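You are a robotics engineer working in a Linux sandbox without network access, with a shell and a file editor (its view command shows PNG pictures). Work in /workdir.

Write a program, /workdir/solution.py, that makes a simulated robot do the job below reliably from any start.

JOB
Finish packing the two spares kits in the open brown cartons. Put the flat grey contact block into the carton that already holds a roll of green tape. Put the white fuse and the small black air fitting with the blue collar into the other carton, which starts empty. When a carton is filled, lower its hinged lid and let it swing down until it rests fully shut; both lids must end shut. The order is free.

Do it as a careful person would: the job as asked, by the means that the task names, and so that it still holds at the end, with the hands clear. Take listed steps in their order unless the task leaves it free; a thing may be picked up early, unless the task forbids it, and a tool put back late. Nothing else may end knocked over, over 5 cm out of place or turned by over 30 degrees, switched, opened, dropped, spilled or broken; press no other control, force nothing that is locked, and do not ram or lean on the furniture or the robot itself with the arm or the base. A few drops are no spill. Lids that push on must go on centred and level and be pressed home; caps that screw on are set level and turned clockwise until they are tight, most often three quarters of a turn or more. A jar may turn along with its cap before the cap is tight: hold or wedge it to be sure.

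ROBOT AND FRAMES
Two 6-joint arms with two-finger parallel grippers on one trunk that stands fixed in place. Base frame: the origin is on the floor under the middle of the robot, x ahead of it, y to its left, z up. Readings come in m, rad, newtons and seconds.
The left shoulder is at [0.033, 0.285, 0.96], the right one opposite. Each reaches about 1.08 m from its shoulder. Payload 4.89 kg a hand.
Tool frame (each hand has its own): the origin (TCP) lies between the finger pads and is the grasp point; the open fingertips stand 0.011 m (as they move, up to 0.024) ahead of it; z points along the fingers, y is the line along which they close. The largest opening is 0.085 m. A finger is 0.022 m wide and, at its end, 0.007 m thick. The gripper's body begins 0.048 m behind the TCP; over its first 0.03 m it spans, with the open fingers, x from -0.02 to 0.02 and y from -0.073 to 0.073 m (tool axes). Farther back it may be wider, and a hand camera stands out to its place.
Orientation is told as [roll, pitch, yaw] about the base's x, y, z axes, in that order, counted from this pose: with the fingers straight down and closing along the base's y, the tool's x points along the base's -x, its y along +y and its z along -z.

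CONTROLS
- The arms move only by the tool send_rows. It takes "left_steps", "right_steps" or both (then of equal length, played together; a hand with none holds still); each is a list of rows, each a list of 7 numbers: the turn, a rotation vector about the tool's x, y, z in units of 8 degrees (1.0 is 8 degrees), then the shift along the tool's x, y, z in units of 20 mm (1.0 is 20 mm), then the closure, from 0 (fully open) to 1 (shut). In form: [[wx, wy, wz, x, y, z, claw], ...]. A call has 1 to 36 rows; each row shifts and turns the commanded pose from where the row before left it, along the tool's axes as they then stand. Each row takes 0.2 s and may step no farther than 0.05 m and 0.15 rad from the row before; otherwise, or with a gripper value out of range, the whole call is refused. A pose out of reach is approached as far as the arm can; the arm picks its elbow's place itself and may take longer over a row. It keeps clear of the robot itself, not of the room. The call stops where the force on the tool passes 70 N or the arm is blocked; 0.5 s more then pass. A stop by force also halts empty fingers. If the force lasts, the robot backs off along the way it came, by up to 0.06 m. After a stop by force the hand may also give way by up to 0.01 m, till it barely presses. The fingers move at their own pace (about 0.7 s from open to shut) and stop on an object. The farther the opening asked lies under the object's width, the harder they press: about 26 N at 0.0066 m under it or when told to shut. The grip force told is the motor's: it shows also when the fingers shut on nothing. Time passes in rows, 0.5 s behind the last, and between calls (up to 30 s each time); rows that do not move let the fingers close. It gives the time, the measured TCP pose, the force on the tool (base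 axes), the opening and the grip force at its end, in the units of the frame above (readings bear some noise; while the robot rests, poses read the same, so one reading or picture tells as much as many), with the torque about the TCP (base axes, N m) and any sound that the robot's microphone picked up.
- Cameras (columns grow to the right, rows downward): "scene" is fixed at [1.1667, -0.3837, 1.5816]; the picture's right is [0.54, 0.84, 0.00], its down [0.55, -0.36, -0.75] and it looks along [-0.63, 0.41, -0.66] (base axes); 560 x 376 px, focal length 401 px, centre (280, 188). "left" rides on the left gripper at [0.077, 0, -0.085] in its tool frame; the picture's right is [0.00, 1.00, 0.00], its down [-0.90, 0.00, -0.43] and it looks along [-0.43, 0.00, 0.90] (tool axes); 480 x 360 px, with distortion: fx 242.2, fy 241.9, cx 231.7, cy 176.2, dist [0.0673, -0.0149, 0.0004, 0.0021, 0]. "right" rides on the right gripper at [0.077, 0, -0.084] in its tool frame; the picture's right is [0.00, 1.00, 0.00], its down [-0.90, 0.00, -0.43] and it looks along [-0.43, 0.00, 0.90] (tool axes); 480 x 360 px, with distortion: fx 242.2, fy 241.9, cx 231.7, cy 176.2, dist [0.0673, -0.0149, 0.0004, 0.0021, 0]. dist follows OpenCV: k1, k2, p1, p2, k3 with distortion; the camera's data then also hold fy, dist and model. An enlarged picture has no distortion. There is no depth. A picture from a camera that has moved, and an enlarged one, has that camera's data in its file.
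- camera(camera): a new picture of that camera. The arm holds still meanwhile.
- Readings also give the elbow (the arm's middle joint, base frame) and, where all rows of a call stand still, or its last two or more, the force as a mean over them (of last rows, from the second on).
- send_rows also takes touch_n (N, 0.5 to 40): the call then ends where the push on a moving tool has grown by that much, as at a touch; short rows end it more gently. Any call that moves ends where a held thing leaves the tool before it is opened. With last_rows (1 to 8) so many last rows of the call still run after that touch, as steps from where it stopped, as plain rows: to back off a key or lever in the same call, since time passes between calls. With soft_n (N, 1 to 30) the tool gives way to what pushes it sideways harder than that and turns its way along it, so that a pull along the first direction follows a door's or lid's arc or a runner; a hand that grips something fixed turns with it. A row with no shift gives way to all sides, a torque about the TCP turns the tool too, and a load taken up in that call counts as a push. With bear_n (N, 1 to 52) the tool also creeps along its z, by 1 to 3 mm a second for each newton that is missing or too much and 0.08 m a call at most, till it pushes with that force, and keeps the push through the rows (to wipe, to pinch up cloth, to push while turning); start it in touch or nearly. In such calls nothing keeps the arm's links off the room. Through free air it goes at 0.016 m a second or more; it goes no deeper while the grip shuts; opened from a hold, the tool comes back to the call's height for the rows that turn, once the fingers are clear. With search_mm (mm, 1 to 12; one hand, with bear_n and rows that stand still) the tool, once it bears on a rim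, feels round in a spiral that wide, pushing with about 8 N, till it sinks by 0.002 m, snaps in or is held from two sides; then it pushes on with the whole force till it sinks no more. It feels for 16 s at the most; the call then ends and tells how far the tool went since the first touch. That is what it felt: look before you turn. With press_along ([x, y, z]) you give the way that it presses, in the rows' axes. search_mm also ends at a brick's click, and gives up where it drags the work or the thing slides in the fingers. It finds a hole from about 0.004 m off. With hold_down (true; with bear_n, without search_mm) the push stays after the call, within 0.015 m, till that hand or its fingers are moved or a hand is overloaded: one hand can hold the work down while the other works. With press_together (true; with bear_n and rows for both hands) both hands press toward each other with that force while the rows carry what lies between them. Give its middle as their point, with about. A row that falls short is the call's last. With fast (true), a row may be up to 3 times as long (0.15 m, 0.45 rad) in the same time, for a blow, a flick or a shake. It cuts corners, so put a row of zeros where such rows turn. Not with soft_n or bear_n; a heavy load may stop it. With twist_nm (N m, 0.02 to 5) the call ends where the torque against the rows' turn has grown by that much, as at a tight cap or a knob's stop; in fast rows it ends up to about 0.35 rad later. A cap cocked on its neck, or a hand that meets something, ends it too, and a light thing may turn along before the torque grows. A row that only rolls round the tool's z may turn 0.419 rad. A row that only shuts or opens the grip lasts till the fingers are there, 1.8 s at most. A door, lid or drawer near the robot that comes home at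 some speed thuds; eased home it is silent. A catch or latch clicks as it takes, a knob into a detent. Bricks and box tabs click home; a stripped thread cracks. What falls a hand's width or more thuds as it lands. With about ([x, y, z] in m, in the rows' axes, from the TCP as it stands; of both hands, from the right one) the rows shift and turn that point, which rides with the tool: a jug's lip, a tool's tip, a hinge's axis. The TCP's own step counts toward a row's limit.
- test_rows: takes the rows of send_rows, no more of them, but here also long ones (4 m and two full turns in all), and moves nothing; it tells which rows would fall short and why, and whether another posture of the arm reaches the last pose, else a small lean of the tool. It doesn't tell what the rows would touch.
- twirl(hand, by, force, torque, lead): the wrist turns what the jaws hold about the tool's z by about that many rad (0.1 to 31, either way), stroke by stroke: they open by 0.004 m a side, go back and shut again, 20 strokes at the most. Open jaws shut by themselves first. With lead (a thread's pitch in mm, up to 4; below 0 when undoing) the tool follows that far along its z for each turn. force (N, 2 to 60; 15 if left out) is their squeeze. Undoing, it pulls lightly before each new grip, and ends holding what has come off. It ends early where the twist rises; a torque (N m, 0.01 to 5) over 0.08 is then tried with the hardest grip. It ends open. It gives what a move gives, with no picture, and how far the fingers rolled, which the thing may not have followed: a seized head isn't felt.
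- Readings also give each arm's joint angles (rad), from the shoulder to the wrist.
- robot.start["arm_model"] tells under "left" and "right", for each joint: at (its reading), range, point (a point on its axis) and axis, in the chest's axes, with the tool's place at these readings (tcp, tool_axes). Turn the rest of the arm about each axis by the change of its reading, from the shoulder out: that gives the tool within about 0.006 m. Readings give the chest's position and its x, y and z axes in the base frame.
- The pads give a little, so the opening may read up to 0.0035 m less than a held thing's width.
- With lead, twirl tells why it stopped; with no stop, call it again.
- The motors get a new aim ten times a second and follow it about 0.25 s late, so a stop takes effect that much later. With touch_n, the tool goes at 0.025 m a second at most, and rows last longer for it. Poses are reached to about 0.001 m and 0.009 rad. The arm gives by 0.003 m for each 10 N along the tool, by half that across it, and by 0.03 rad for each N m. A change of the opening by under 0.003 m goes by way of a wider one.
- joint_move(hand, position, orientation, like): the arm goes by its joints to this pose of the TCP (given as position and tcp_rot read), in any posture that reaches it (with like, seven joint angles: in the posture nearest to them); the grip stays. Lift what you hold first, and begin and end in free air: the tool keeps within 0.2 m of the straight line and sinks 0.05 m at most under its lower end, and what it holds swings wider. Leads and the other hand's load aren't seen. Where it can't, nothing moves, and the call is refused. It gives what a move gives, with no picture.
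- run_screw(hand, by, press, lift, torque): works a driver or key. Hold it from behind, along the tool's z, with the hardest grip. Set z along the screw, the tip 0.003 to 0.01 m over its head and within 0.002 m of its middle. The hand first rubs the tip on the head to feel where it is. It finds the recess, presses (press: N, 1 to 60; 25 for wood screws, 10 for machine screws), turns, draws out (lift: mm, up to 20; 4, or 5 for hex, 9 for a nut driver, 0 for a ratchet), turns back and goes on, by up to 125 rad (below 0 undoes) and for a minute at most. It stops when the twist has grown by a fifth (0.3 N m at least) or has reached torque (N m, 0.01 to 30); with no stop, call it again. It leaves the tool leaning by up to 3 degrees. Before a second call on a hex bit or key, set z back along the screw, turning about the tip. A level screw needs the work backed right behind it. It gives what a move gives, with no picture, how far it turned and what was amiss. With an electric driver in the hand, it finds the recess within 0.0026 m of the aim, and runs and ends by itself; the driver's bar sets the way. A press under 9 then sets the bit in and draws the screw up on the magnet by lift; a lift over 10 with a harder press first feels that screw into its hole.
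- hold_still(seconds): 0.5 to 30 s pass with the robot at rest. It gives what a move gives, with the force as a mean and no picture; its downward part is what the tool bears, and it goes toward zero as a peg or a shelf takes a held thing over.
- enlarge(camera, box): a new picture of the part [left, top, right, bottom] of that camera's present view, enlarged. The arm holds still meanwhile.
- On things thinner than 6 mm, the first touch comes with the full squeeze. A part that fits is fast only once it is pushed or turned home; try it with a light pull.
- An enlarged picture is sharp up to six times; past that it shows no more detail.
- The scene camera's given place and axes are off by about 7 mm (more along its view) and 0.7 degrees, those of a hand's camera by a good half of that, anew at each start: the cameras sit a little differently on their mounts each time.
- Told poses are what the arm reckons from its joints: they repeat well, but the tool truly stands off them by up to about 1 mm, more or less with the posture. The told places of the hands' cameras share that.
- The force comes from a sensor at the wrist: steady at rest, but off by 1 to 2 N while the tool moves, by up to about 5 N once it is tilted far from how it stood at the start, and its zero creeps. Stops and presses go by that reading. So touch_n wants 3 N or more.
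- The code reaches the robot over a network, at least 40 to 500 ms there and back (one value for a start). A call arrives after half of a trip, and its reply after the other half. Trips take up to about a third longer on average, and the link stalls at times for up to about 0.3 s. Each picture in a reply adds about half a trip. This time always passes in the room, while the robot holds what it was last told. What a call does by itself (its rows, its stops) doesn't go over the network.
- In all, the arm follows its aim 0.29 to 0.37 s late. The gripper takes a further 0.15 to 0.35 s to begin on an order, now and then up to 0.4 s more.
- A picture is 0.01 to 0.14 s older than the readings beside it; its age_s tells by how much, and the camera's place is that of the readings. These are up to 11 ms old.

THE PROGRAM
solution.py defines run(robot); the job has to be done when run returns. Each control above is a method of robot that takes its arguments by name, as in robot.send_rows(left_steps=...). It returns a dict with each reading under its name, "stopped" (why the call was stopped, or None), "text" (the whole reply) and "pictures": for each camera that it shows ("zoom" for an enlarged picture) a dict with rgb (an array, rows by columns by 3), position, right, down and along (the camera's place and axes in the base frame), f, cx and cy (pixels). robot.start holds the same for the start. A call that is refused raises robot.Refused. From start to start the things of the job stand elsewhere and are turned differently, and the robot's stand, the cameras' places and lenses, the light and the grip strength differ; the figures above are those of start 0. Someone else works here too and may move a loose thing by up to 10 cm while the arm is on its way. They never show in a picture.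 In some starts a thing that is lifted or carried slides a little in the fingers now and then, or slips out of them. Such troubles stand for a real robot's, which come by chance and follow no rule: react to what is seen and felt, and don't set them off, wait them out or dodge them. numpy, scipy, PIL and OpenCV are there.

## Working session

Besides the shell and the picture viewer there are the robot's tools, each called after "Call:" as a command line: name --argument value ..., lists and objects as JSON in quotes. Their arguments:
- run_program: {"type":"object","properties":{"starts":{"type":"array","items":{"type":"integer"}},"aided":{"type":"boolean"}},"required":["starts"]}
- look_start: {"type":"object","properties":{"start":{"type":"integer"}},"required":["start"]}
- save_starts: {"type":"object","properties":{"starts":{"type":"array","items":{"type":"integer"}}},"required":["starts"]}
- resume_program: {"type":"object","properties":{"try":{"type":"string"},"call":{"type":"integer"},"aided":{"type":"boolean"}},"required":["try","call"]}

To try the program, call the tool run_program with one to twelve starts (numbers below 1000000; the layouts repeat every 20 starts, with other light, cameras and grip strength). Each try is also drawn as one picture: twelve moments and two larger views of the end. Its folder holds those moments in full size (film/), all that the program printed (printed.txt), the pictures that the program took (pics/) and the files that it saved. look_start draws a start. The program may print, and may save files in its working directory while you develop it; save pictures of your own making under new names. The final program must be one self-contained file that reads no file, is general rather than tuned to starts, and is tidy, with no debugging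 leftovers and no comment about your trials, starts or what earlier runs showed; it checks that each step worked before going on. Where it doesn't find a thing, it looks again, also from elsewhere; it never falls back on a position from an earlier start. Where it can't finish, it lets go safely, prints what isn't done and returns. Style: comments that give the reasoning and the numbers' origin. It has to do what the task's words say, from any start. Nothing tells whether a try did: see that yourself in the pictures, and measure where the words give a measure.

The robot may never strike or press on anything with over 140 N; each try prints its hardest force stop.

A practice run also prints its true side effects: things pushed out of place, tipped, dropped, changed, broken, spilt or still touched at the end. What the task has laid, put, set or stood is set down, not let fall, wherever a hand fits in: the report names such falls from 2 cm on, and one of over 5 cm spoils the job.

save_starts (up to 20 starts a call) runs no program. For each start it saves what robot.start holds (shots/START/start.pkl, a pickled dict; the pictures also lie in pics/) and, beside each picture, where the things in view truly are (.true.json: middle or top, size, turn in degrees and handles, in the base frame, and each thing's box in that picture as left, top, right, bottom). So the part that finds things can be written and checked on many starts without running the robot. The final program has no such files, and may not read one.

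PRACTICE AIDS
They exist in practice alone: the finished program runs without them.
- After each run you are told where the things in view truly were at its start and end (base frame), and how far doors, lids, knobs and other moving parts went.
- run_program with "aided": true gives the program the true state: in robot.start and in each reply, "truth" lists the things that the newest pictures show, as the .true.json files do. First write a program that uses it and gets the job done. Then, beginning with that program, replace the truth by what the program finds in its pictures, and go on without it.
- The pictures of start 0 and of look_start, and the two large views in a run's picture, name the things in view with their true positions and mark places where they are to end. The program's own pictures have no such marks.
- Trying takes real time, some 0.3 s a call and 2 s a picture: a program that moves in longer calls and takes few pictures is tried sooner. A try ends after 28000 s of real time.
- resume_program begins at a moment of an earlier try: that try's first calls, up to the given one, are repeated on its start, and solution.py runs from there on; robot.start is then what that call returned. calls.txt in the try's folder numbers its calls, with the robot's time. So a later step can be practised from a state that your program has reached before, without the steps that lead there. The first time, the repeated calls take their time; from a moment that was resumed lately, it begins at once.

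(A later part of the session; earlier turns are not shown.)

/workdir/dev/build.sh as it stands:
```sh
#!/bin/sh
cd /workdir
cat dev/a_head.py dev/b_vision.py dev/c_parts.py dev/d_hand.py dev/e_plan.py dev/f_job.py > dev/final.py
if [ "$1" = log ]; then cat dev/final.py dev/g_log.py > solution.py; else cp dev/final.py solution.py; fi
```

View /workdir/dev/v.png

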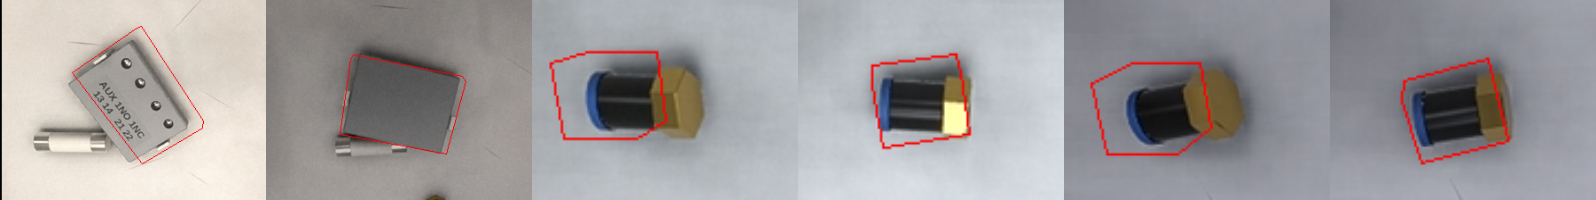

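```bash
cd /workdir && dev/build.sh && wc -l solution.py && sed -n 1,420p solution.py
```

```text
1234 solution.py
"""Pack two spares kits: three parts go into two cartons, then both lids are shut.

Lengths are in m and angles in rad, in the base frame, unless a comment says otherwise.
"""
import contextlib
import copy
import functools
import itertools
from dataclasses import dataclass, field, replace

import cv2
import numpy as np
from scipy import ndimage
from scipy.spatial.transform import Rotation

deg = np.radians
UP = np.array([0.0, 0.0, 1.0])

# Sizes of the things of the job.
CARTON = np.array([0.124, 0.160, 0.076])  # outside: along the hinge, toward the hinge, high
WALL, FLOOR = 0.004, 0.003
LID = np.array([0.124, 0.166, 0.003])     # along the hinge, from the hinge, thick
HINGE = np.array([0.0, 0.080, 0.077])     # from the middle of the carton's underside
TAPE = np.array([0.062, 0.062, 0.019])
BLOCK, FITTING, FUSE = "contact block", "air fitting", "fuse"
# Along the part, across it, high.
SIZES = {BLOCK: np.array([0.076, 0.052, 0.016]), FITTING: np.array([0.018, 0.018, 0.024]),
         FUSE: np.array([0.051, 0.014, 0.014])}
BLOCK_BODY = np.array([0.066, 0.052, 0.013])  # without its two clips
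LYING_COLLAR = np.array([0.010, 0.0, 0.008])  # from the middle of a lying fitting's underside

# Only the first guess for a bench's height: the cartons' size in the pictures
# gives the real one, and the fingertips feel for it before each grip.
USUAL_BENCH = 0.80
MAX_OPENING = 0.085
LENS = np.array([0.077, 0.0, -0.085])  # a hand's camera, in its tool frame


# ---------------------------------------------------------------- geometry

def turn(axis, angle):
    return Rotation.from_euler(axis, angle).as_matrix()


def wrap(angle, period=2 * np.pi):
    return (angle + period / 2) % period - period / 2


CORNERS = np.array(list(itertools.product((-0.5, 0.5), repeat=3)))


@dataclass
class Box:
    centre: np.ndarray
    axes: np.ndarray
    size: np.ndarray

    def corners(self):
        return self.centre + (CORNERS * self.size) @ self.axes.T

    def distance(self, points):
        """Distance of points from the box, below zero inside it."""
        beyond = np.abs((points - self.centre) @ self.axes) - self.size / 2
        return np.linalg.norm(np.maximum(beyond, 0), axis=-1) + np.minimum(beyond.max(axis=-1), 0)


def standing_box(foot, yaw, size):
    return Box(foot + UP * size[2] / 2, turn("z", yaw), size)


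@dataclass
class Carton:
    """Its own axes: x along the hinge, y toward the hinge, z up."""
    foot: np.ndarray   # middle of the underside
    yaw: float
    lid: float         # 0 is shut

    def point(self, local):
        return self.foot + np.asarray(local) @ turn("z", self.yaw).T

    def body(self):
        return standing_box(self.foot, self.yaw, CARTON)

    def lid_axes(self, angle):
        """Columns: along the hinge, from the free edge to the hinge, out of the lid's back."""
        return turn("z", self.yaw) @ turn("x", -angle)

    def lid_box(self):
        axes = self.lid_axes(self.lid)
        return Box(self.point(HINGE) + axes @ [0, -LID[1] / 2, LID[2] / 2], axes, LID)

    def inset(self, points):
        """How far points lie inside the four walls, seen from above."""
        return -Box(self.foot, turn("z", self.yaw), np.append(CARTON[:2] - 2 * WALL, 9.0)).distance(points)

    def wall_distance(self, points):
        return np.maximum(self.body().distance(points), self.inset(points))


def tip_ahead(opening):
    """How far the fingertips stand ahead of the TCP.

    Each finger swings on a 57.5 mm link; that gives the stated 11 mm open and 24 mm shut.
    """
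    return np.sqrt(0.0575 ** 2 - (opening / 2 - 0.0055) ** 2) - 0.033


def finger_outline(opening):
    """Corner points of one finger's outer side, tip first (tool frame, x and y > 0).

    Taken from pictures of the gripper in profile, at three openings.
    """
    half, tip = opening / 2, tip_ahead(opening)
    return np.array([[0.011, half, tip], [0.011, half + 0.007, tip], [0.011, half + 0.014, tip - 0.010],
                     [0.015, half + 0.015, tip - 0.040], [0.012, half + 0.034, tip - 0.048],
                     [0.020, 0.065 + 0.09 * opening, tip - 0.092], [0.020, 0.060, tip - 0.100]])


@dataclass
class Part:
    name: str
    foot: np.ndarray   # middle of the underside
    yaw: float         # of its length
    upright: bool = False  # a fitting on its base, which can be gripped from any side

    def box(self):
        lying = self.name == FITTING and not self.upright
        return standing_box(self.foot, self.yaw, SIZES[self.name][::-1] if lying else SIZES[self.name])

    def collar(self):
        return self.foot + (UP * SIZES[FITTING][2] if self.upright else turn("z", self.yaw) @ LYING_COLLAR)

# ---------------------------------------------------------------- pictures

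class View:
    """A picture with its camera. Colours are scaled so that the lit bench reads (1, 1, 1)."""

    def __init__(self, picture):
        self.origin = np.array(picture["position"], float)
        self.axes = np.array([picture["right"], picture["down"], picture["along"]], float)
        self.focal = np.array([picture["f"], picture.get("fy", picture["f"])])
        self.centre = np.array([picture["cx"], picture["cy"]]) - 0.5  # as an array index
        self.dist = picture.get("dist")
        rgb = np.asarray(picture["rgb"], np.float32)
        self.shape = rgb.shape[:2]
        # The white bench is the brightest large thing in view; clipped pixels tell no colour.
        usable = rgb[rgb.max(axis=2) < 253]
        level = usable.min(axis=1)
        self.rgb = rgb / np.median(usable[level >= np.percentile(level, 88)], axis=0)
        self.hidden = np.zeros(self.shape, bool)  # pixels to be left out

    def project(self, points):
        seen = (np.asarray(points) - self.origin) @ self.axes.T
        flat = seen[..., :2] / np.maximum(seen[..., 2:], 0.01)
        if self.dist is not None:
            k1, k2, p1, p2, k3 = self.dist
            x, y = np.moveaxis(np.clip(flat, -1.2, 1.2), -1, 0)  # the series fails beyond the picture
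            r2 = x * x + y * y
            radial = r2 * (k1 + r2 * (k2 + r2 * k3))
            flat = flat + np.stack([x * radial + 2 * p1 * x * y + p2 * (r2 + 2 * x * x),
                                    y * radial + 2 * p2 * x * y + p1 * (r2 + 2 * y * y)], axis=-1)
        return flat * self.focal + self.centre

    def on_level(self, pixel, height):
        """Where the ray of a pixel meets a level plane, with the distortion left out."""
        ray = np.append((pixel - self.centre) / self.focal, 1.0) @ self.axes
        return self.origin + ray * (height - self.origin[2]) / min(ray[2], -1e-3)

    def cover(self, solids, grow=0):
        """Mask of the pixels that convex solids, given by their corners, cover."""
        mask = np.zeros(self.shape, np.uint8)
        for corners in solids:
            pixels = np.clip(self.project(corners), -4000, 4000).round().astype(np.int32)
            cv2.fillConvexPoly(mask, cv2.convexHull(pixels), 1)
        if grow:
            mask = cv2.dilate(mask, np.ones((2 * grow + 1,) * 2, np.uint8))
        return mask > 0

    def bare(self):
        """Mask of the bare bench: the largest pale smooth region, and any other that is half as large."""
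        shade = cv2.medianBlur(cv2.GaussianBlur(np.log(self.rgb[..., 2] + 0.05), (0, 0), 1.0), 5)  # without scratches
        smooth = (np.hypot(*np.gradient(shade)) < 0.02) & colourless(self.rgb) & (self.rgb[..., 1] > 0.5)
        labels, _ = ndimage.label(ndimage.binary_opening(smooth, iterations=3))
        areas = np.bincount(labels.ravel(), weights=((labels > 0) & (self.rgb[..., 1] > 0.8)).ravel())
        return areas[labels] > areas.max() / 2

    def without(self, solids, grow=0):
        """The same view with what the solids cover left out."""
        view = copy.copy(self)
        view.hidden = self.hidden | self.cover(solids, grow)
        return view

    def only_into(self, carton):
        """The same view with all but a carton's mouth left out."""
        view = copy.copy(self)
        mouth = Box(carton.point(UP * CARTON[2]), turn("z", carton.yaw), CARTON * [1, 1, 0])
        view.hidden = self.hidden | ~self.cover([mouth.corners()])
        return view


def pick_up(image, pixels, outside=0.0):
    """The image's values at a 2-D array of pixel places."""
    return cv2.remap(image.astype(np.float32, copy=False), pixels.astype(np.float32), None,
                     cv2.INTER_LINEAR, borderValue=(outside,) * 3)


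def colourless(rgb):
    return np.ptp(rgb, axis=-1) < 0.24 * rgb[..., 1]  # the block has 0.1, tape and card over 0.35


def colour_masks(rgb):
    """Card, tape and collar by their channel ratios, which shade leaves alone.

    As log(r/g), log(g/b): card is about (0.35, 0.5), tape (-0.5, 0.45), the collar (-0.6, -0.6).
    """
    r, g, b = np.moveaxis(np.log(rgb + 0.02), -1, 0)
    return {"brown": (r - g > 0.17) & (r - g < 0.75) & (g - b > 0.2) & (rgb[..., 0] > 0.12),
            "green": (g - r > 0.2) & (g - b > 0.2) & (rgb[..., 1] > 0.12),
            "blue": (b - r > 0.35) & (b - g > 0.15) & (rgb[..., 2] > 0.2)}


def fit_outline(view, signal, solids, values, spread, reaches):
    """Move a model until its outline lies where the signal falls off.

    solids(values) gives the corners of the model's boxes; spread is how far each value may be
    off; reaches are the search lengths in pixels, one round each. Returns the values and the
    share of the outline in view that lies on an edge.
    """
    values, spread = np.array(values, float), np.array(spread, float)
    signal = cv2.GaussianBlur(signal.astype(np.float32), (0, 0), 0.8)
    along = np.linspace(0.08, 0.92, 14)[:, None]
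    share = 0.0
    for reach in reaches:
        boxes = np.array(solids(values))
        hulls = [cv2.convexHull(view.project(box).astype(np.float32), returnPoints=False)[:, 0] for box in boxes]
        which, first, second = np.array([(k, a, b) for k, hull in enumerate(hulls)
                                         for a, b in zip(hull, np.roll(hull, -1))]).T

        def outline(boxes):
            return view.project(boxes[which, first][:, None] * (1 - along) + boxes[which, second][:, None] * along)

        pixels = outline(boxes)
        tangent = np.gradient(pixels, axis=1).reshape(-1, 2)
        length = np.linalg.norm(tangent, axis=1, keepdims=True)
        normal = tangent[:, ::-1] * [1, -1] / np.maximum(length, 1e-6)
        pixels = pixels.reshape(-1, 2)
        steps = np.arange(-reach - 1, reach + 1.1, 0.5)
        across = pixels[:, None] + steps[:, None] * normal[:, None]
        inner = pick_up(view.cover(boxes), (pixels + 3 * normal)[None])[0] > 0.5
        usable = ~inner & (length[:, 0] > 0.4) & (pick_up(view.hidden, across, 1.0).max(axis=1) < 0.5)
        fall = -np.gradient(pick_up(signal, across), 0.5, axis=1)
        # Of two like edges the nearer one counts; the middle of its slope gives the place.
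        peak = np.argmax(fall * (1 - 0.4 * (steps / steps[-1]) ** 2), axis=1)
        top = fall[np.arange(len(fall)), peak]
        slope = np.maximum(fall - top[:, None] / 2, 0) * (np.abs(steps - steps[peak][:, None]) < 2.1)
        offset = slope @ steps / (slope.sum(axis=1) + 1e-9)
        found = usable & (top > 0.04)
        if found.sum() < 20:
            return values, 0.0
        gain = np.stack([((outline(np.array(solids(values + change))).reshape(-1, 2) - pixels) * normal).sum(axis=1)
                         for change in np.diag(spread / 100)], axis=1)[found] * 100
        move = np.zeros(len(values))
        for width in np.geomspace(reach, max(0.7, reach / 5), 6):  # strays count less and less
            weight = 1 / (1 + ((offset[found] - gain @ move) / width) ** 2) ** 2
            move = np.linalg.solve((gain.T * weight) @ gain + np.eye(len(values)), (gain.T * weight) @ offset[found])
        values += move * spread
        share = np.sum(np.abs(offset[found] - gain @ move) < 1.5) / usable.sum()
    return values, share


def camera_offset(view, tcp, axes, opening):
    """How far the hand camera sits off its told place (tool frame), by where it sees the fingertips."""
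    # The last 20 mm of a pad: 22 mm wide, 6.5 mm thick, with 4 mm off the tip's two corners.
    pad = np.array([[side * x, opening / 2 + y, tip_ahead(opening) - z] for side in (-1, 1)
                    for y in (0, 0.0065) for x, z in ((0.011, 0.020), (0.011, 0.004), (0.007, 0))])

    def tips(offset):
        return [tcp + (pad * [1, side, 1] - offset) @ axes.T for side in (-1, 1)]
    dark = -np.clip(view.rgb.mean(axis=2), 0.3, 1.0)  # the pads' own shades lie under 0.3
    return fit_outline(view, dark, tips, [0, 0, 0], [0.003] * 3, (14, 10, 6, 3, 3))


def carton_solids(*cartons):
    return [box.corners() for carton in cartons for box in (carton.body(), carton.lid_box())]


def rough_cartons(view, bench):
    """Open cartons among the brown patches of a view, to about 1 cm; the best match first."""
    brown = cv2.morphologyEx(colour_masks(cv2.blur(view.rgb, (3, 3)))["brown"].astype(np.uint8),
                             cv2.MORPH_CLOSE, np.ones((5, 5), np.uint8))
    labels, count = ndimage.label(ndimage.binary_fill_holes(brown))  # labels and contents are holes
    found = []
    for label in range(1, count + 1):
        patch = (labels == label) & ~view.hidden
        if patch.sum() < 600:
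            continue
        middle = view.on_level(np.array(ndimage.center_of_mass(patch))[::-1], bench + CARTON[2])
        if not 0.25 < middle[0] < 1.1 or abs(middle[1]) > 0.8:  # out of both arms' reach
            continue

        def as_carton(values):
            return Carton(np.array([values[0], values[1], bench]), values[2], values[3])

        def overlap(values):
            model = view.cover(carton_solids(as_carton(values))) & ~view.hidden
            return np.count_nonzero(model & patch) / np.count_nonzero(model | patch)

        # An open lid leans back a little and draws the patch's middle some 4 cm toward the hinge.
        seeds = [np.array([middle[0] + 0.04 * np.sin(yaw), middle[1] - 0.04 * np.cos(yaw), yaw, deg(110)])
                 for yaw in deg(np.arange(0, 360, 30))]
        climbs = [climb(overlap, seed, [0.02, 0.02, 0.15, 0.1], 2) for seed in seeds]
        score, values = climb(overlap, max(climbs, key=lambda c: c[0])[1], [0.005, 0.005, 0.04, 0.04], 2)
        if score > 0.7:
            found.append((score, as_carton(values)))
    return [carton for _, carton in sorted(found, key=lambda f: -f[0])]


def climb(score, values, steps, rounds):
    """Step each value up or down while the score rises; halve the steps each round."""
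    best = score(values)
    for shrink in 0.5 ** np.arange(rounds):
        moves = np.vstack([np.diag(steps), -np.diag(steps)]) * shrink
        for _ in range(8):
            before = best
            for move in moves:
                trial = score(values + move)
                if trial > best:
                    best, values = trial, values + move
            if best == before:
                break
    return best, values


def fit_carton(view, guess):
    """The carton near a guess, to about 1 mm, and the share of its outline that matches."""
    def as_carton(values):
        return Carton(values[:3], values[3], values[4])
    # Red less blue is zero on all greys, lit or shaded, and 0.2 to 0.45 on card.
    warmth = np.clip(view.rgb[..., 0] - view.rgb[..., 2], 0, 0.35) * 2
    values, share = fit_outline(view, warmth, lambda values: carton_solids(as_carton(values)),
                                [*guess.foot, guess.yaw, guess.lid], [0.01, 0.01, 0.004, 0.05, 0.05],
                                (24, 18, 12, 8, 5, 3, 3))
    return as_carton(values), share


def card_overlap(view, carton):
    """How well the card in a view and a carton's outline cover each other, from 0 to 1."""
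    card = ndimage.binary_fill_holes(colour_masks(cv2.blur(view.rgb, (3, 3)))["brown"] | view.hidden) & ~view.hidden
    model = view.cover(carton_solids(carton)) & ~view.hidden
    labels, _ = ndimage.label(card)
    card = np.isin(labels, labels[model & card])  # other brown things do not count
    return np.count_nonzero(model & card) / max(np.count_nonzero(model | card), 1)


def stands_at(view, carton):
    """Whether a view from just above a carton shows it where it is thought to be."""
    now, share = fit_carton(view, carton)
    return share > 0.6 and np.linalg.norm((now.foot - carton.foot)[:2]) < 0.008


def refit_lid(view, carton):
    """As fit_carton, for a carton whose lid may by now stand at any angle."""
    guess = max((replace(carton, lid=lid) for lid in deg(np.arange(0, 150, 10))),
                key=lambda guess: card_overlap(view, guess))
    return fit_carton(view, guess)


# ---------------------------------------------------------------- finding the parts

class Patch:
    """A view redrawn from straight above at one height: 1 mm a pixel, rows along u, columns along v."""

    def __init__(self, view, centre, yaw, reach):
        steps = np.arange(-round(reach * 1000), round(reach * 1000) + 1) / 1000
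        u, v = turn("z", yaw).T[:2]
        self.view = view
        self.points = centre + steps[:, None, None] * u + steps[None, :, None] * v
        self.pixels = view.project(self.points).astype(np.float32)
        self.rgb = pick_up(view.rgb, self.pixels)
        self.seen = ndimage.minimum_filter(pick_up(view.hidden, self.pixels, 1.0) < 0.01, 5)

    def bare(self):
        return (pick_up(self.view.bare, self.pixels) > 0.5) & self.seen

    def slopes(self, full):
        """Change of shade per mm along u and v, as a share of a full edge's: no edge counts more."""
        # The blue channel sets the grey and white parts off best.
        shade = np.log(cv2.GaussianBlur(self.rgb[..., 2], (0, 0), 0.7) + 0.05)
        return np.clip(np.array(np.gradient(shade)) / full, -1, 1) * self.seen

    def plain(self, darkest, brightest=np.inf):
        """Mask of what is colourless and of a brightness between two limits."""
        return colourless(self.rgb) & (self.rgb[..., 1] > darkest) & (self.rgb[..., 1] < brightest) & self.seen


def mean_at(image, u, v, length, width):
    """For every pixel, the mean over a rectangle whose middle lies (u, v) pixels from it."""
    return np.roll(cv2.blur(image.astype(np.float32), (width, length)), (-u, -v), axis=(0, 1))


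def bare_share(patch, length, width):
    """For every pixel, how much of a 4 mm frame around a rectangle is bare bench, of what is seen of it."""
    def in_frame(mask):
        return (mean_at(mask, 0, 0, length + 8, width + 8) * (length + 8) * (width + 8)
                - mean_at(mask, 0, 0, length, width) * length * width)
    return in_frame(patch.bare()) / (in_frame(patch.seen) + 10)


def block_score(patch, close):
    """A grey top of 66 x 52 mm with a straight edge on all four sides."""
    along, across = patch.slopes(0.05)
    edges = ([np.abs(mean_at(along, u, 0, 1, 45)) for u in (-33, 33)]
             + [np.abs(mean_at(across, 0, v, 59, 1)) for v in (-26, 26)])
    edges = [0.2 * edge + 0.8 * ndimage.maximum_filter(edge, 3) for edge in edges]  # 1 mm of play
    grey = mean_at(patch.plain(0.1 if close else 0.25, 0.85), 0, 0, 61, 47)
    score = (np.min(edges, axis=0) + np.mean(edges, axis=0)) / 2 * grey ** 3
    # At the bench's edge or against a machine, half of the frame is still bare.
    return score if close else score * np.interp(bare_share(patch, 91, 75), [0.2, 0.5], [0, 1])
```

```bash
cd /workdir && sed -n 420,850p solution.py
```

```text
def fuse_score(patch, close):
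    """Two chrome caps, 41 mm apart and streaked along the axis, with a smooth white body between them."""
    along, across = np.abs(patch.slopes(0.1))
    streaks = [mean_at(across, u, v, 11, 7) for u in (-20, 20) for v in (-4, 4)]
    rims = [mean_at(along, u, 0, 17, 9) for u in (-20, 20)]  # a long edge has streaks, but none of these
    caps = np.minimum((np.min(streaks, axis=0) + np.mean(streaks, axis=0)) / 2, 2.5 * np.min(rims, axis=0))
    busy = np.hypot(along, across)
    around = [mean_at(busy, u, 0, 5, 15) for u in (-39, 39)] + [mean_at(busy, 0, v, 45, 5) for v in (-15, 15)]
    unrest = (np.sort(around, axis=0)[-2] + mean_at(busy, 0, 0, 15, 5)) / 2  # one side may lie near something
    score = (caps - unrest) / (caps + 0.15) * mean_at(patch.plain(0.3 if close else 0.7), 0, 0, 21, 7)
    # This asks for more bare bench, as a screw head and a nearby edge can pass for the two caps.
    return score if close else score * np.interp(bare_share(patch, 63, 29), [0.5, 0.8], [0, 1])


def match_shape(view, name, foot, reach, yaws, close=False):
    """The best match of the block or the fuse within reach of a place, and its score (1 at best).

    In a close view the hand takes up to 60 % of the light, and the bench is too shaded to be told.
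    """
    score, height = (block_score, BLOCK_BODY[2]) if name == BLOCK else (fuse_score, SIZES[FUSE][2] / 2)
    rim = 50  # pixels that the rectangles need around a middle
    peaks = []
    for yaw in yaws:
        patch = Patch(view, foot + UP * height, yaw, reach + rim / 1000)
        scores = score(patch, close)[rim:-rim, rim:-rim]
        peaks.append([scores.max(), *patch.points[rim:-rim, rim:-rim].reshape(-1, 3)[scores.argmax()], yaw])
    peaks = np.array(peaks)
    best = peaks[peaks[:, 0].argmax()]
    # The score has a flat top, so the turns that match nearly as well are averaged.
    like = np.linalg.norm(peaks[:, 1:4] - best[1:4], axis=1) < 0.006
    weights = np.maximum(peaks[:, 0] - best[0] + 0.1, 0) * like
    yaw = best[4] + np.average(wrap(peaks[:, 4] - best[4], np.pi), weights=weights)
    return best[0], Part(name, np.average(peaks[:, 1:4], axis=0, weights=weights) - UP * height, wrap(yaw, np.pi))


def find_collar(view, near, reach, close=False):
    """The middle of the collar-sized blue spot nearest to a point, at that point's height, or None."""
    patch = Patch(view, near, 0.0, reach + 0.035)
    blue = colour_masks(patch.rgb)["blue"]
    labels, _ = ndimage.label(ndimage.binary_fill_holes(ndimage.binary_closing(blue, iterations=2)))
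    cut_off = ndimage.binary_dilation(~patch.rgb.any(axis=2), iterations=4, border_value=1)  # by the picture's edge
    on_bench = np.ones(labels.shape) if close else bare_share(patch, 45, 45)
    spots = []
    for label, box in enumerate(ndimage.find_objects(labels), 1):
        spot = labels[box] == label
        # The collar is 15 mm across: 180 square mm face on, 40 edge on. Push buttons have 380 and more.
        if (25 < spot.sum() < 340 and 9 < max(spot.shape) < 30 and patch.seen[box][spot].any()
                and not cut_off[box][spot].any() and on_bench[box][spot].mean() > 0.3):
            spots.append(patch.points[box][spot].mean(axis=0))
    return min(spots, key=lambda spot: np.linalg.norm(spot - near), default=None)


def find_fitting(view, foot, reach):
    """The fitting nearest to a place, standing or lying, or None."""
    collar = find_collar(view, foot + UP * SIZES[FITTING][2], reach)
    if collar is None:
        return None
    standing = Part(FITTING, collar - UP * SIZES[FITTING][2], 0.0, upright=True)
    # Were it lying, the collar would be lower on the same ray, and the black body
    # would show outside the outline of a standing one.
    ray = (collar - view.origin) / (collar - view.origin)[2]
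    low = collar + ray * (LYING_COLLAR[2] - SIZES[FITTING][2])
    patch = Patch(view, low, 0.0, 0.022)
    black = (patch.rgb.max(axis=2) < 0.4) & (patch.rgb[..., 2] > 0.7 * patch.rgb[..., 0]) & patch.seen
    sight_lines = patch.points[black][:, None] + ray * np.linspace(-0.008, 0.016, 9)[:, None]
    if np.sum(standing.box().distance(sight_lines).min(axis=1) > 0) < 25:  # of the body's 150 square mm
        return standing
    toward = low - patch.points[black].mean(axis=0)
    yaw = np.arctan2(toward[1], toward[0])
    return Part(FITTING, low - turn("z", yaw) @ LYING_COLLAR, yaw)


def find_part(view, name, foot, reach):
    """A part within reach of a place, in a view from above, or None."""
    if name == FITTING:
        return find_fitting(view, foot, reach)
    _, rough = match_shape(view, name, foot, reach, deg(np.arange(0, 180, 7.5)))
    score, part = match_shape(view, name, rough.foot, 0.005, rough.yaw + deg(np.arange(-12, 13, 2)))
    # The block scores 0.65 and more, a grey housing's corner up to 0.4; the fuse scores 0.5 and more.
    return part if score > (0.5 if name == BLOCK else 0.4) else None


def shift_from(view, part):
    """How far a part lies from where it was, in a view from close by; None if it is gone or turned."""
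    if part.name == FITTING:
        collar = find_collar(view, part.collar(), 0.015, close=True)
        return None if collar is None else collar - part.collar()
    score, now = match_shape(view, part.name, part.foot, 0.015, part.yaw + deg(np.arange(-15, 16, 3)), close=True)
    return now.foot - part.foot if score > 0.25 and abs(wrap(now.yaw - part.yaw, np.pi)) < deg(9) else None


def find_tape(view, carton):
    """The middle of the top of the green roll in an open carton, or None."""
    patch = Patch(view.only_into(carton), carton.point(UP * (FLOOR + TAPE[2] / 2)), carton.yaw, CARTON[1] / 2)
    roll = ndimage.binary_fill_holes(ndimage.binary_opening(colour_masks(patch.rgb)["green"] & patch.seen))
    if roll.sum() < 500:  # of its 3000 square mm
        return None
    return patch.points[roll].mean(axis=0) + UP * TAPE[2] / 2


def find_packed(view, carton, name):
    """A part in an open carton, by its colour alone, so that it may lie in any way; or None."""
    height = SIZES[name][2]
    patch = Patch(view.only_into(carton), carton.point(UP * (FLOOR + height)), carton.yaw, 0.11)
    mask = colour_masks(patch.rgb)["blue"] & patch.seen if name == FITTING else patch.plain(0.25)
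    # The label and the bench may show past the rim, but only as thin strips.
    labels, count = ndimage.label(ndimage.binary_opening(mask, iterations=1 if name == FITTING else 3))
    if count == 0:
        return None
    spot = labels == 1 + np.bincount(labels.ravel())[1:].argmax()
    if spot.sum() < {BLOCK: 800, FUSE: 150, FITTING: 20}[name]:  # square mm: what shows at the least
        return None
    return Part(name, patch.points[spot].mean(axis=0) - UP * height, carton.yaw, upright=name == FITTING)


class Clutter:
    """Whatever is not bare bench around a part. One picture tells no heights, so anything on
    the line of sight to such a pixel may be solid."""

    def __init__(self, view, part, cartons):
        own = replace(part.box(), size=part.box().size + 0.012)  # with its shadow
        patch = Patch(view.without(carton_solids(*cartons), grow=14), part.foot, 0.0, 0.16)
        bare = patch.bare() | (pick_up(view.cover([own.corners()], grow=3), patch.pixels) > 0)
        things = ndimage.binary_opening(patch.seen & ~bare, iterations=3)
        # Room to set something down ends where the view does: the bench may end there too.
        self.room = ndimage.distance_transform_edt(ndimage.binary_erosion(patch.seen & ~things)) / 1000
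        labels, _ = ndimage.label(things)
        # What is no larger than the block is one of the low parts; the rest may be the control panel.
        large = things & (np.bincount(labels.ravel())[labels] > 6000)
        self.gaps = [(ndimage.distance_transform_edt(~mask) - ndimage.distance_transform_edt(mask)) / 1000
                     if mask.any() else np.ones(mask.shape) for mask in (things, large)]
        self.points, self.eye = patch.points, view.origin

    def distance(self, points, tall):
        """Distance of points from all things taken as 25 mm high, or from the large ones taken as 80 mm."""
        corner = self.points[0, 0]
        height = points[..., 2] - corner[2]
        scale = np.maximum(1 - height / (self.eye[2] - corner[2]), 0.1)
        behind = self.eye[:2] + (points[..., :2] - self.eye[:2]) / scale[..., None]
        gap = ndimage.map_coordinates(self.gaps[tall], np.moveaxis((behind - corner[:2]) * 1000, -1, 0),
                                      order=0, cval=1.0)
        return np.maximum(gap * scale, height - (0.080 if tall else 0.025))


# ---------------------------------------------------------------- the hands

# A pose is [x, y, z, yaw, lean, tilt] of the TCP. With all angles zero the fingers point down and
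# close along y. Lean swings the wrist toward the hand's camera, tilt toward one of the fingers.

def tool_axes(poses):
    yaw, lean, tilt = np.moveaxis(np.asarray(poses)[..., 3:], -1, 0)
    return Rotation.from_euler("yxz", np.stack([-lean, tilt, yaw], axis=-1)).as_matrix() @ np.diag([-1, 1, -1])


def moved(pose, shift):
    return pose + np.append(shift, [0, 0, 0])


def pose_with(point, at, yaw, lean, tilt=0.0):
    """The pose that puts a point of the tool frame at a place."""
    pose = np.array([*at, yaw, lean, tilt])
    return moved(pose, -tool_axes(pose) @ point)


def in_steps(way, step):
    """The poses along a way, at most a step and 0.12 rad apart (a row may turn 0.15)."""
    poses = [way[0]]
    for start, end in zip(way, way[1:]):
        count = max(np.linalg.norm((end - start)[:3]) / step, np.linalg.norm((end - start)[3:]) / 0.12)
        poses.extend(np.linspace(start, end, max(int(np.ceil(count)), 1) + 1)[1:])
    return np.array(poses)


def hand_points(opening):
    """Points at most 6 mm apart on the edges of fingers, cable box and camera (tool frame)."""
    lines = [finger_outline(opening) * [x, y, 1] for x in (-1, 1) for y in (-1, 1)]
    for y in (-1, 1):
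        lines.append(finger_outline(opening)[0] * np.array([[-1, y, 1], [1, y, 1]]))
        lines.append(np.array([[-0.056, 0.018, -0.086], [-0.056, 0.018, -0.124]]) * [1, y, 1])
        lines.append(np.array([[0.040, 0.005, -0.115], [0.070, 0.014, -0.097], [0.090, 0.014, -0.083],
                               [0.102, 0.014, -0.107]]) * [1, y, 1])
    return np.vstack([np.linspace(a, b, int(np.linalg.norm(b - a) / 0.006) + 2)
                      for line in lines for a, b in zip(line, line[1:])])


class Setback(Exception):
    """A step did not work; the message says what was seen or felt."""


class Hand:
    def __init__(self, robot, name):
        self.robot, self.name = robot, name
        self.side = 1 if name == "left" else -1
        self.base = np.array(robot.start["chest position"]) + [0.06, self.side * 0.42, 0]  # on the first joint's axis
        self.closure = 0.0
        self.least_opening = 0.0  # under this, what it holds is gone
        self.lens_offset, self.lens_share = np.zeros(3), 0.25
        self.read(robot.start)
        self.calibrate(robot.start["pictures"][name])

    def read(self, reply):
        pitch, tilt, yaw = Rotation.from_euler("xyz", reply[f"{self.name}_tcp_rot"]).as_euler("yxz")
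        self.pose = np.array([*reply[f"{self.name}_position"], yaw, -pitch, tilt])
        self.opening = reply[f"{self.name}_gripper_width"]

    def send(self, rows, **options):
        try:
            reply = self.robot.send_rows(**{f"{self.name}_steps": rows}, **options)
        except self.robot.Refused as refusal:
            raise Setback(f"a move was refused ({refusal})") from refusal
        self.read(reply)
        return reply["stopped"]

    def move(self, way, step=0.04, touch=None):
        """Go through the poses, a step to a row. With touch (N), stop at a contact and return True."""
        poses = in_steps([self.pose, *way], step)[1:]
        while len(poses):
            stretch = np.vstack([self.pose, poses[:36]])  # as many rows as a call takes
            axes = tool_axes(stretch)
            turns = Rotation.from_matrix(axes[:-1].transpose(0, 2, 1) @ axes[1:]).as_rotvec()
            shifts = np.einsum("nij,ni->nj", axes[:-1], np.diff(stretch[:, :3], axis=0))
            rows = np.column_stack([turns / deg(8), shifts / 0.02, np.full(len(turns), self.closure)])
            stopped = self.send(rows.tolist(), **({"touch_n": touch} if touch else {}))
            if self.least_opening and self.opening < self.least_opening:
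                self.least_opening = 0.0
                raise Setback("it slipped out of the fingers")
            if stopped and "left the tool" in stopped:  # this stop can come a call after the opening has told
                rest = poses[np.linalg.norm(poses - self.pose, axis=1).argmin():]
                return self.move(rest, step, touch)
            if stopped and touch and "as was asked" in stopped:
                return True
            if stopped:
                raise Setback(f"the {self.name} arm {stopped}")
            if np.linalg.norm((self.pose - stretch[-1])[:3]) > 0.008:
                raise Setback(f"the {self.name} arm fell short")
            poses = poses[36:]
        return False

    def feel_down(self, pose, beyond=0.012):
        """Sink to the first contact, which is expected at a pose; returns how far above it that was."""
        # A stop acts 0.3 s late, so the last stretch goes in rows of 1.5 mm: about 7 N more at the most.
        if not (self.move([moved(pose, UP * 0.006)], step=0.004, touch=4)
                or self.move([moved(pose, -UP * beyond)], step=0.0015, touch=3)):
            raise Setback("the hand met nothing where it should have")
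        return self.pose[2] - pose[2]

    def open_to(self, opening):
        self.least_opening = 0.0
        self.closure = float(np.clip(1 - opening / MAX_OPENING, 0, 1))
        self.send([[0, 0, 0, 0, 0, 0, self.closure]])

    def calibrate(self, picture):
        """Keep the camera offset from the picture that shows the fingertips most clearly."""
        offset, share = camera_offset(View(picture), self.pose[:3], tool_axes(self.pose), self.opening)
        if share > self.lens_share and np.linalg.norm(offset) < 0.015:
            self.lens_offset, self.lens_share = offset, share

    def view(self, picture):
        view, axes = View(picture), tool_axes(self.pose)
        view.origin = view.origin + axes @ self.lens_offset
        outline = finger_outline(self.opening)
        root = outline[3] * [1, 0, 1] + [0, self.opening / 2, 0]
        pieces = (np.vstack([outline[:4], root]), np.vstack([outline[3:], root, [0.02, 0, -0.07]]))
        return view.without([self.pose[:3] + (np.vstack([piece, piece * [-1, 1, 1]]) * [1, y, 1]) @ axes.T
                             for piece in pieces for y in (-1, 1)], grow=3)

    def picture(self):
        return self.robot.camera(camera=self.name)["pictures"][self.name]

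    def enlarged_view(self):
        """The middle of the picture above the fingertips, in which a far point on the tool's axis lies."""
        return self.view(self.robot.enlarge(camera=self.name, box=[92, 20, 372, 230])["pictures"]["zoom"])

    def wrist(self, poses):
        """Balls that fill the wrist (middles, radii) and the reach to spare, for an array of poses.

        The lengths are the arm model's: the wrist's last two axes cross 0.242 m behind the TCP and
        0.134 m beside the arm's plane; 0.1 m from there a link of 0.127 m runs out to the forearm.
        Upper arm and forearm are 0.817 m together.
        """
        along = tool_axes(poses)[:, :, 2]
        crossing = poses[:, :3] - 0.242 * along
        out = crossing - self.base
        swing = np.arctan2(out[:, 1], out[:, 0]) + self.side * np.arcsin(
            np.minimum(0.134 / np.hypot(out[:, 0], out[:, 1]), 1))
        ahead = np.column_stack([np.cos(swing), np.sin(swing), np.zeros(len(poses))])
        normal = np.cross(UP, ahead)
        link = np.cross(along, normal)
        bend = crossing - 0.1 * link / np.linalg.norm(link, axis=1, keepdims=True)
        stretch = np.hypot(((bend - self.base) * ahead).sum(axis=1), (bend - self.base)[:, 2])
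        middles = [crossing + back * along for back in (0.12, 0.08, 0.04, 0)] + [(crossing + bend) / 2]
        middles += [bend + self.side * out * normal for out in (0, 0.04, 0.08, 0.127)]
        return np.stack(middles, axis=1), np.array([0.042] * 3 + [0.05] * 5 + [0.065]), 0.817 - stretch


# ---------------------------------------------------------------- planning

CARRY = 0.095         # the lift: a carton's wall and 2 cm for a part that sags in the fingers
MAX_YAW = deg(125)    # the last joint has 175 degrees either way, and the arm's swing takes up to 50
LEANS = deg(np.arange(-20, 41, 5))
RISKY = 8.0           # more than any plan costs that keeps clear of all that is seen
FORK = 0.060          # the opening for shutting a lid: its edge goes between the fingers with room to spare
LID_RADIUS = 0.145    # the finger bears 2 cm inside the lid's free edge


@dataclass
class Plan:
    hand: Hand
    part: Part
    width: float      # of the part between the pads
    opening: float    # on the way down to it
    pick: np.ndarray
    place: np.ndarray
    final: bool       # into the carton, not to a free spot on the bench
    cost: float

    def carry_way(self):
        level = max(self.pick[2], self.place[2] - TAPE[2], self.place[2] - 0.02) + CARRY
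        return [moved(pose, UP * (level - pose[2])) for pose in (self.pick, self.place)]


def in_base(poses, points):
    return poses[:, None, :3] + points @ tool_axes(poses).transpose(0, 2, 1)


def room_gap(hand, poses, points, cartons):
    """For each pose, the least gap between hand or wrist and the cartons, or the reach to spare."""
    places = in_base(poses, points)
    middles, radii, spare = hand.wrist(poses)
    gaps = [spare[:, None] - 0.005]
    for carton in cartons:
        gaps += [carton.wall_distance(places), carton.lid_box().distance(places),
                 carton.body().distance(middles) - radii, carton.lid_box().distance(middles) - radii]
    return np.hstack(gaps).min(axis=1)


def crowding(gaps):
    """The cost of a gap: none from 15 mm on, 1 at 4 mm, which sight and arm may be off; no less will do."""
    return np.where(gaps < 0.004, np.inf, (np.maximum(0.015 - gaps, 0) / 0.011) ** 2)


def brushing(gaps):
    """As crowding, for low things: the hand feels its way down, so it may touch them as a last resort."""
    return np.minimum(crowding(gaps), RISKY + 1000 * np.abs(gaps - 0.004))


def clutter_cost(clutter, poses, points):
    places = in_base(poses, points)
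    # The seen outlines include some 3 mm of shadow. Whether a thing is tall is a guess, so that costs little.
    return (brushing(clutter.distance(places, tall=False).min(axis=1) + 0.003)
            + np.clip(1 - clutter.distance(places, tall=True).min(axis=1) / 0.01, 0, 2))


def out_of_sight(poses, part, cartons):
    """For each pose, whether a carton hides some of a part from the hand's camera."""
    sight_lines = np.linspace(part.box().corners(), in_base(poses, LENS[None]), 20)
    return np.min([carton.body().distance(sight_lines) for carton in cartons], axis=(0, 1, 3)) < -0.002


def times_failed(poses, failed):
    """For each pose, how many of the failed ones lie within 2 cm and 20 degrees of yaw."""
    apart = poses[:, None] - np.reshape(failed, (-1, 6))
    return np.sum((np.linalg.norm(apart[..., :2], axis=-1) < 0.02) & (np.abs(apart[..., 3]) < deg(20)), axis=1)


def grip_poses(spots, width, aside):
    """For rows [x, y, z, yaw] and every lean: the poses that hold a part standing there, with the
    fingertips' lower corners 1 mm above its foot and their middle that far aside, along the pads.
    Also gives the row that each pose came from."""
    rows = np.repeat(np.arange(len(spots)), len(LEANS))
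    poses = np.column_stack([spots[rows], np.tile(LEANS, len(spots)), np.zeros(len(rows))])
    along = tool_axes(poses)[:, :, 2]
    # A leaning pad bears with its lower half, so the tips go a little past the part's middle.
    poses[:, :3] += 0.008 * along * [1, 1, 0] - tip_ahead(width) * along
    poses[:, :2] += aside * np.column_stack([np.cos(poses[:, 3]), np.sin(poses[:, 3])])
    poses[:, 2] += 0.001 + 0.011 * np.abs(np.sin(poses[:, 4]))
    usable = np.abs(poses[:, 3]) <= MAX_YAW
    return poses[usable], rows[usable]


def plan_move(hand, part, spots, final, cartons, boxes, clutter, failed):
    """The roomiest way for a hand to move a part to one of the spots [x, y, z, yaw, cost], or None.

    Upright in a carton, the wrist would strike the open lid. So the hand mostly has to lean, and it
    takes the part with that same lean, so that the part is level when it is set down.
    """
    # Held off its middle or askew, a part can swing down and catch on a wall: that only serves to fetch it out.
    asides, skews = ([0.0], [0.0]) if final else ([0.0, -0.005, 0.005, -0.01, 0.01], deg([0, -15, 15]))
    half_turns = np.pi * np.array([-1, 0, 1])
    options = []
    # Across its middle is the surest grip; beside a wall, only end to end may be left.
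    for aside, twist in itertools.product(asides, [0.0] if part.upright else [0.0, np.pi / 2]):
        if any(plan.cost < 0.8 for plan in options):
            break
        width = part.box().size[0 if twist else 1]
        yaws = (deg(np.arange(-120, 121, 15)) if part.upright
                else np.add.outer(wrap(part.yaw - twist, np.pi) + half_turns, skews).ravel())
        picks, _ = grip_poses(np.array([[*part.foot, yaw] for yaw in yaws]), width, aside)
        askew = 0.0 if part.upright else np.abs(wrap(picks[:, 3] + twist - part.yaw, np.pi))
        turned = np.array([[*spot[:3], wrap(spot[3] - twist, np.pi) + half, spot[4]]
                           for spot in spots for half in half_turns])
        places, rows = grip_poses(turned[:, :4], width, aside)
        points = hand_points(width + 0.010)
        place_costs = (turned[rows, 4] + crowding(room_gap(hand, places, points, cartons))
                       + sum(brushing(box.distance(in_base(places, points)).min(axis=1)) for box in boxes)
                       + times_failed(places, failed))
        doubts = (0.5 * twist + 100 * abs(aside) + 5 * askew + 0.3 * np.abs(picks[:, 4])
                  + 0.5 * out_of_sight(picks, part, cartons) + times_failed(picks, failed))
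        for play, opening_cost in ((0.024, 0.0), (0.012, 0.4)):
            opening = min(width + play, MAX_OPENING)
            points = np.vstack([hand_points(opening), hand_points(width)])  # no wall between finger and part
            pick_costs = (doubts + opening_cost + crowding(room_gap(hand, picks, points, cartons))
                          + clutter_cost(clutter, picks, points))
            tipping = np.abs(picks[:, None, 4] - places[:, 4])
            costs = (pick_costs[:, None] + place_costs + 0.1 * np.abs(picks[:, None, 3] - places[:, 3])
                     + np.where(tipping < deg(11), 4 * tipping, np.inf))
            options += [Plan(hand, part, width, opening, pick, places[row.argmin()], final, row.min())
                        for pick, row in zip(picks, costs) if np.isfinite(row.min())]
    for plan in sorted(options, key=lambda plan: plan.cost):
        way = in_steps([plan.pick, *plan.carry_way(), plan.place], 0.015)
        if room_gap(hand, way, hand_points(plan.width), cartons).min() >= 0.004:
            return plan
    return None


def lid_pose(carton, angle, lean, radius=LID_RADIUS, off=0.002):
    """The pose with the inner edge of the hinge-side fingertip `off` behind the back of a lid at an angle.

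    The fingers lie along the lid while it leans back, and point down from there on.
```

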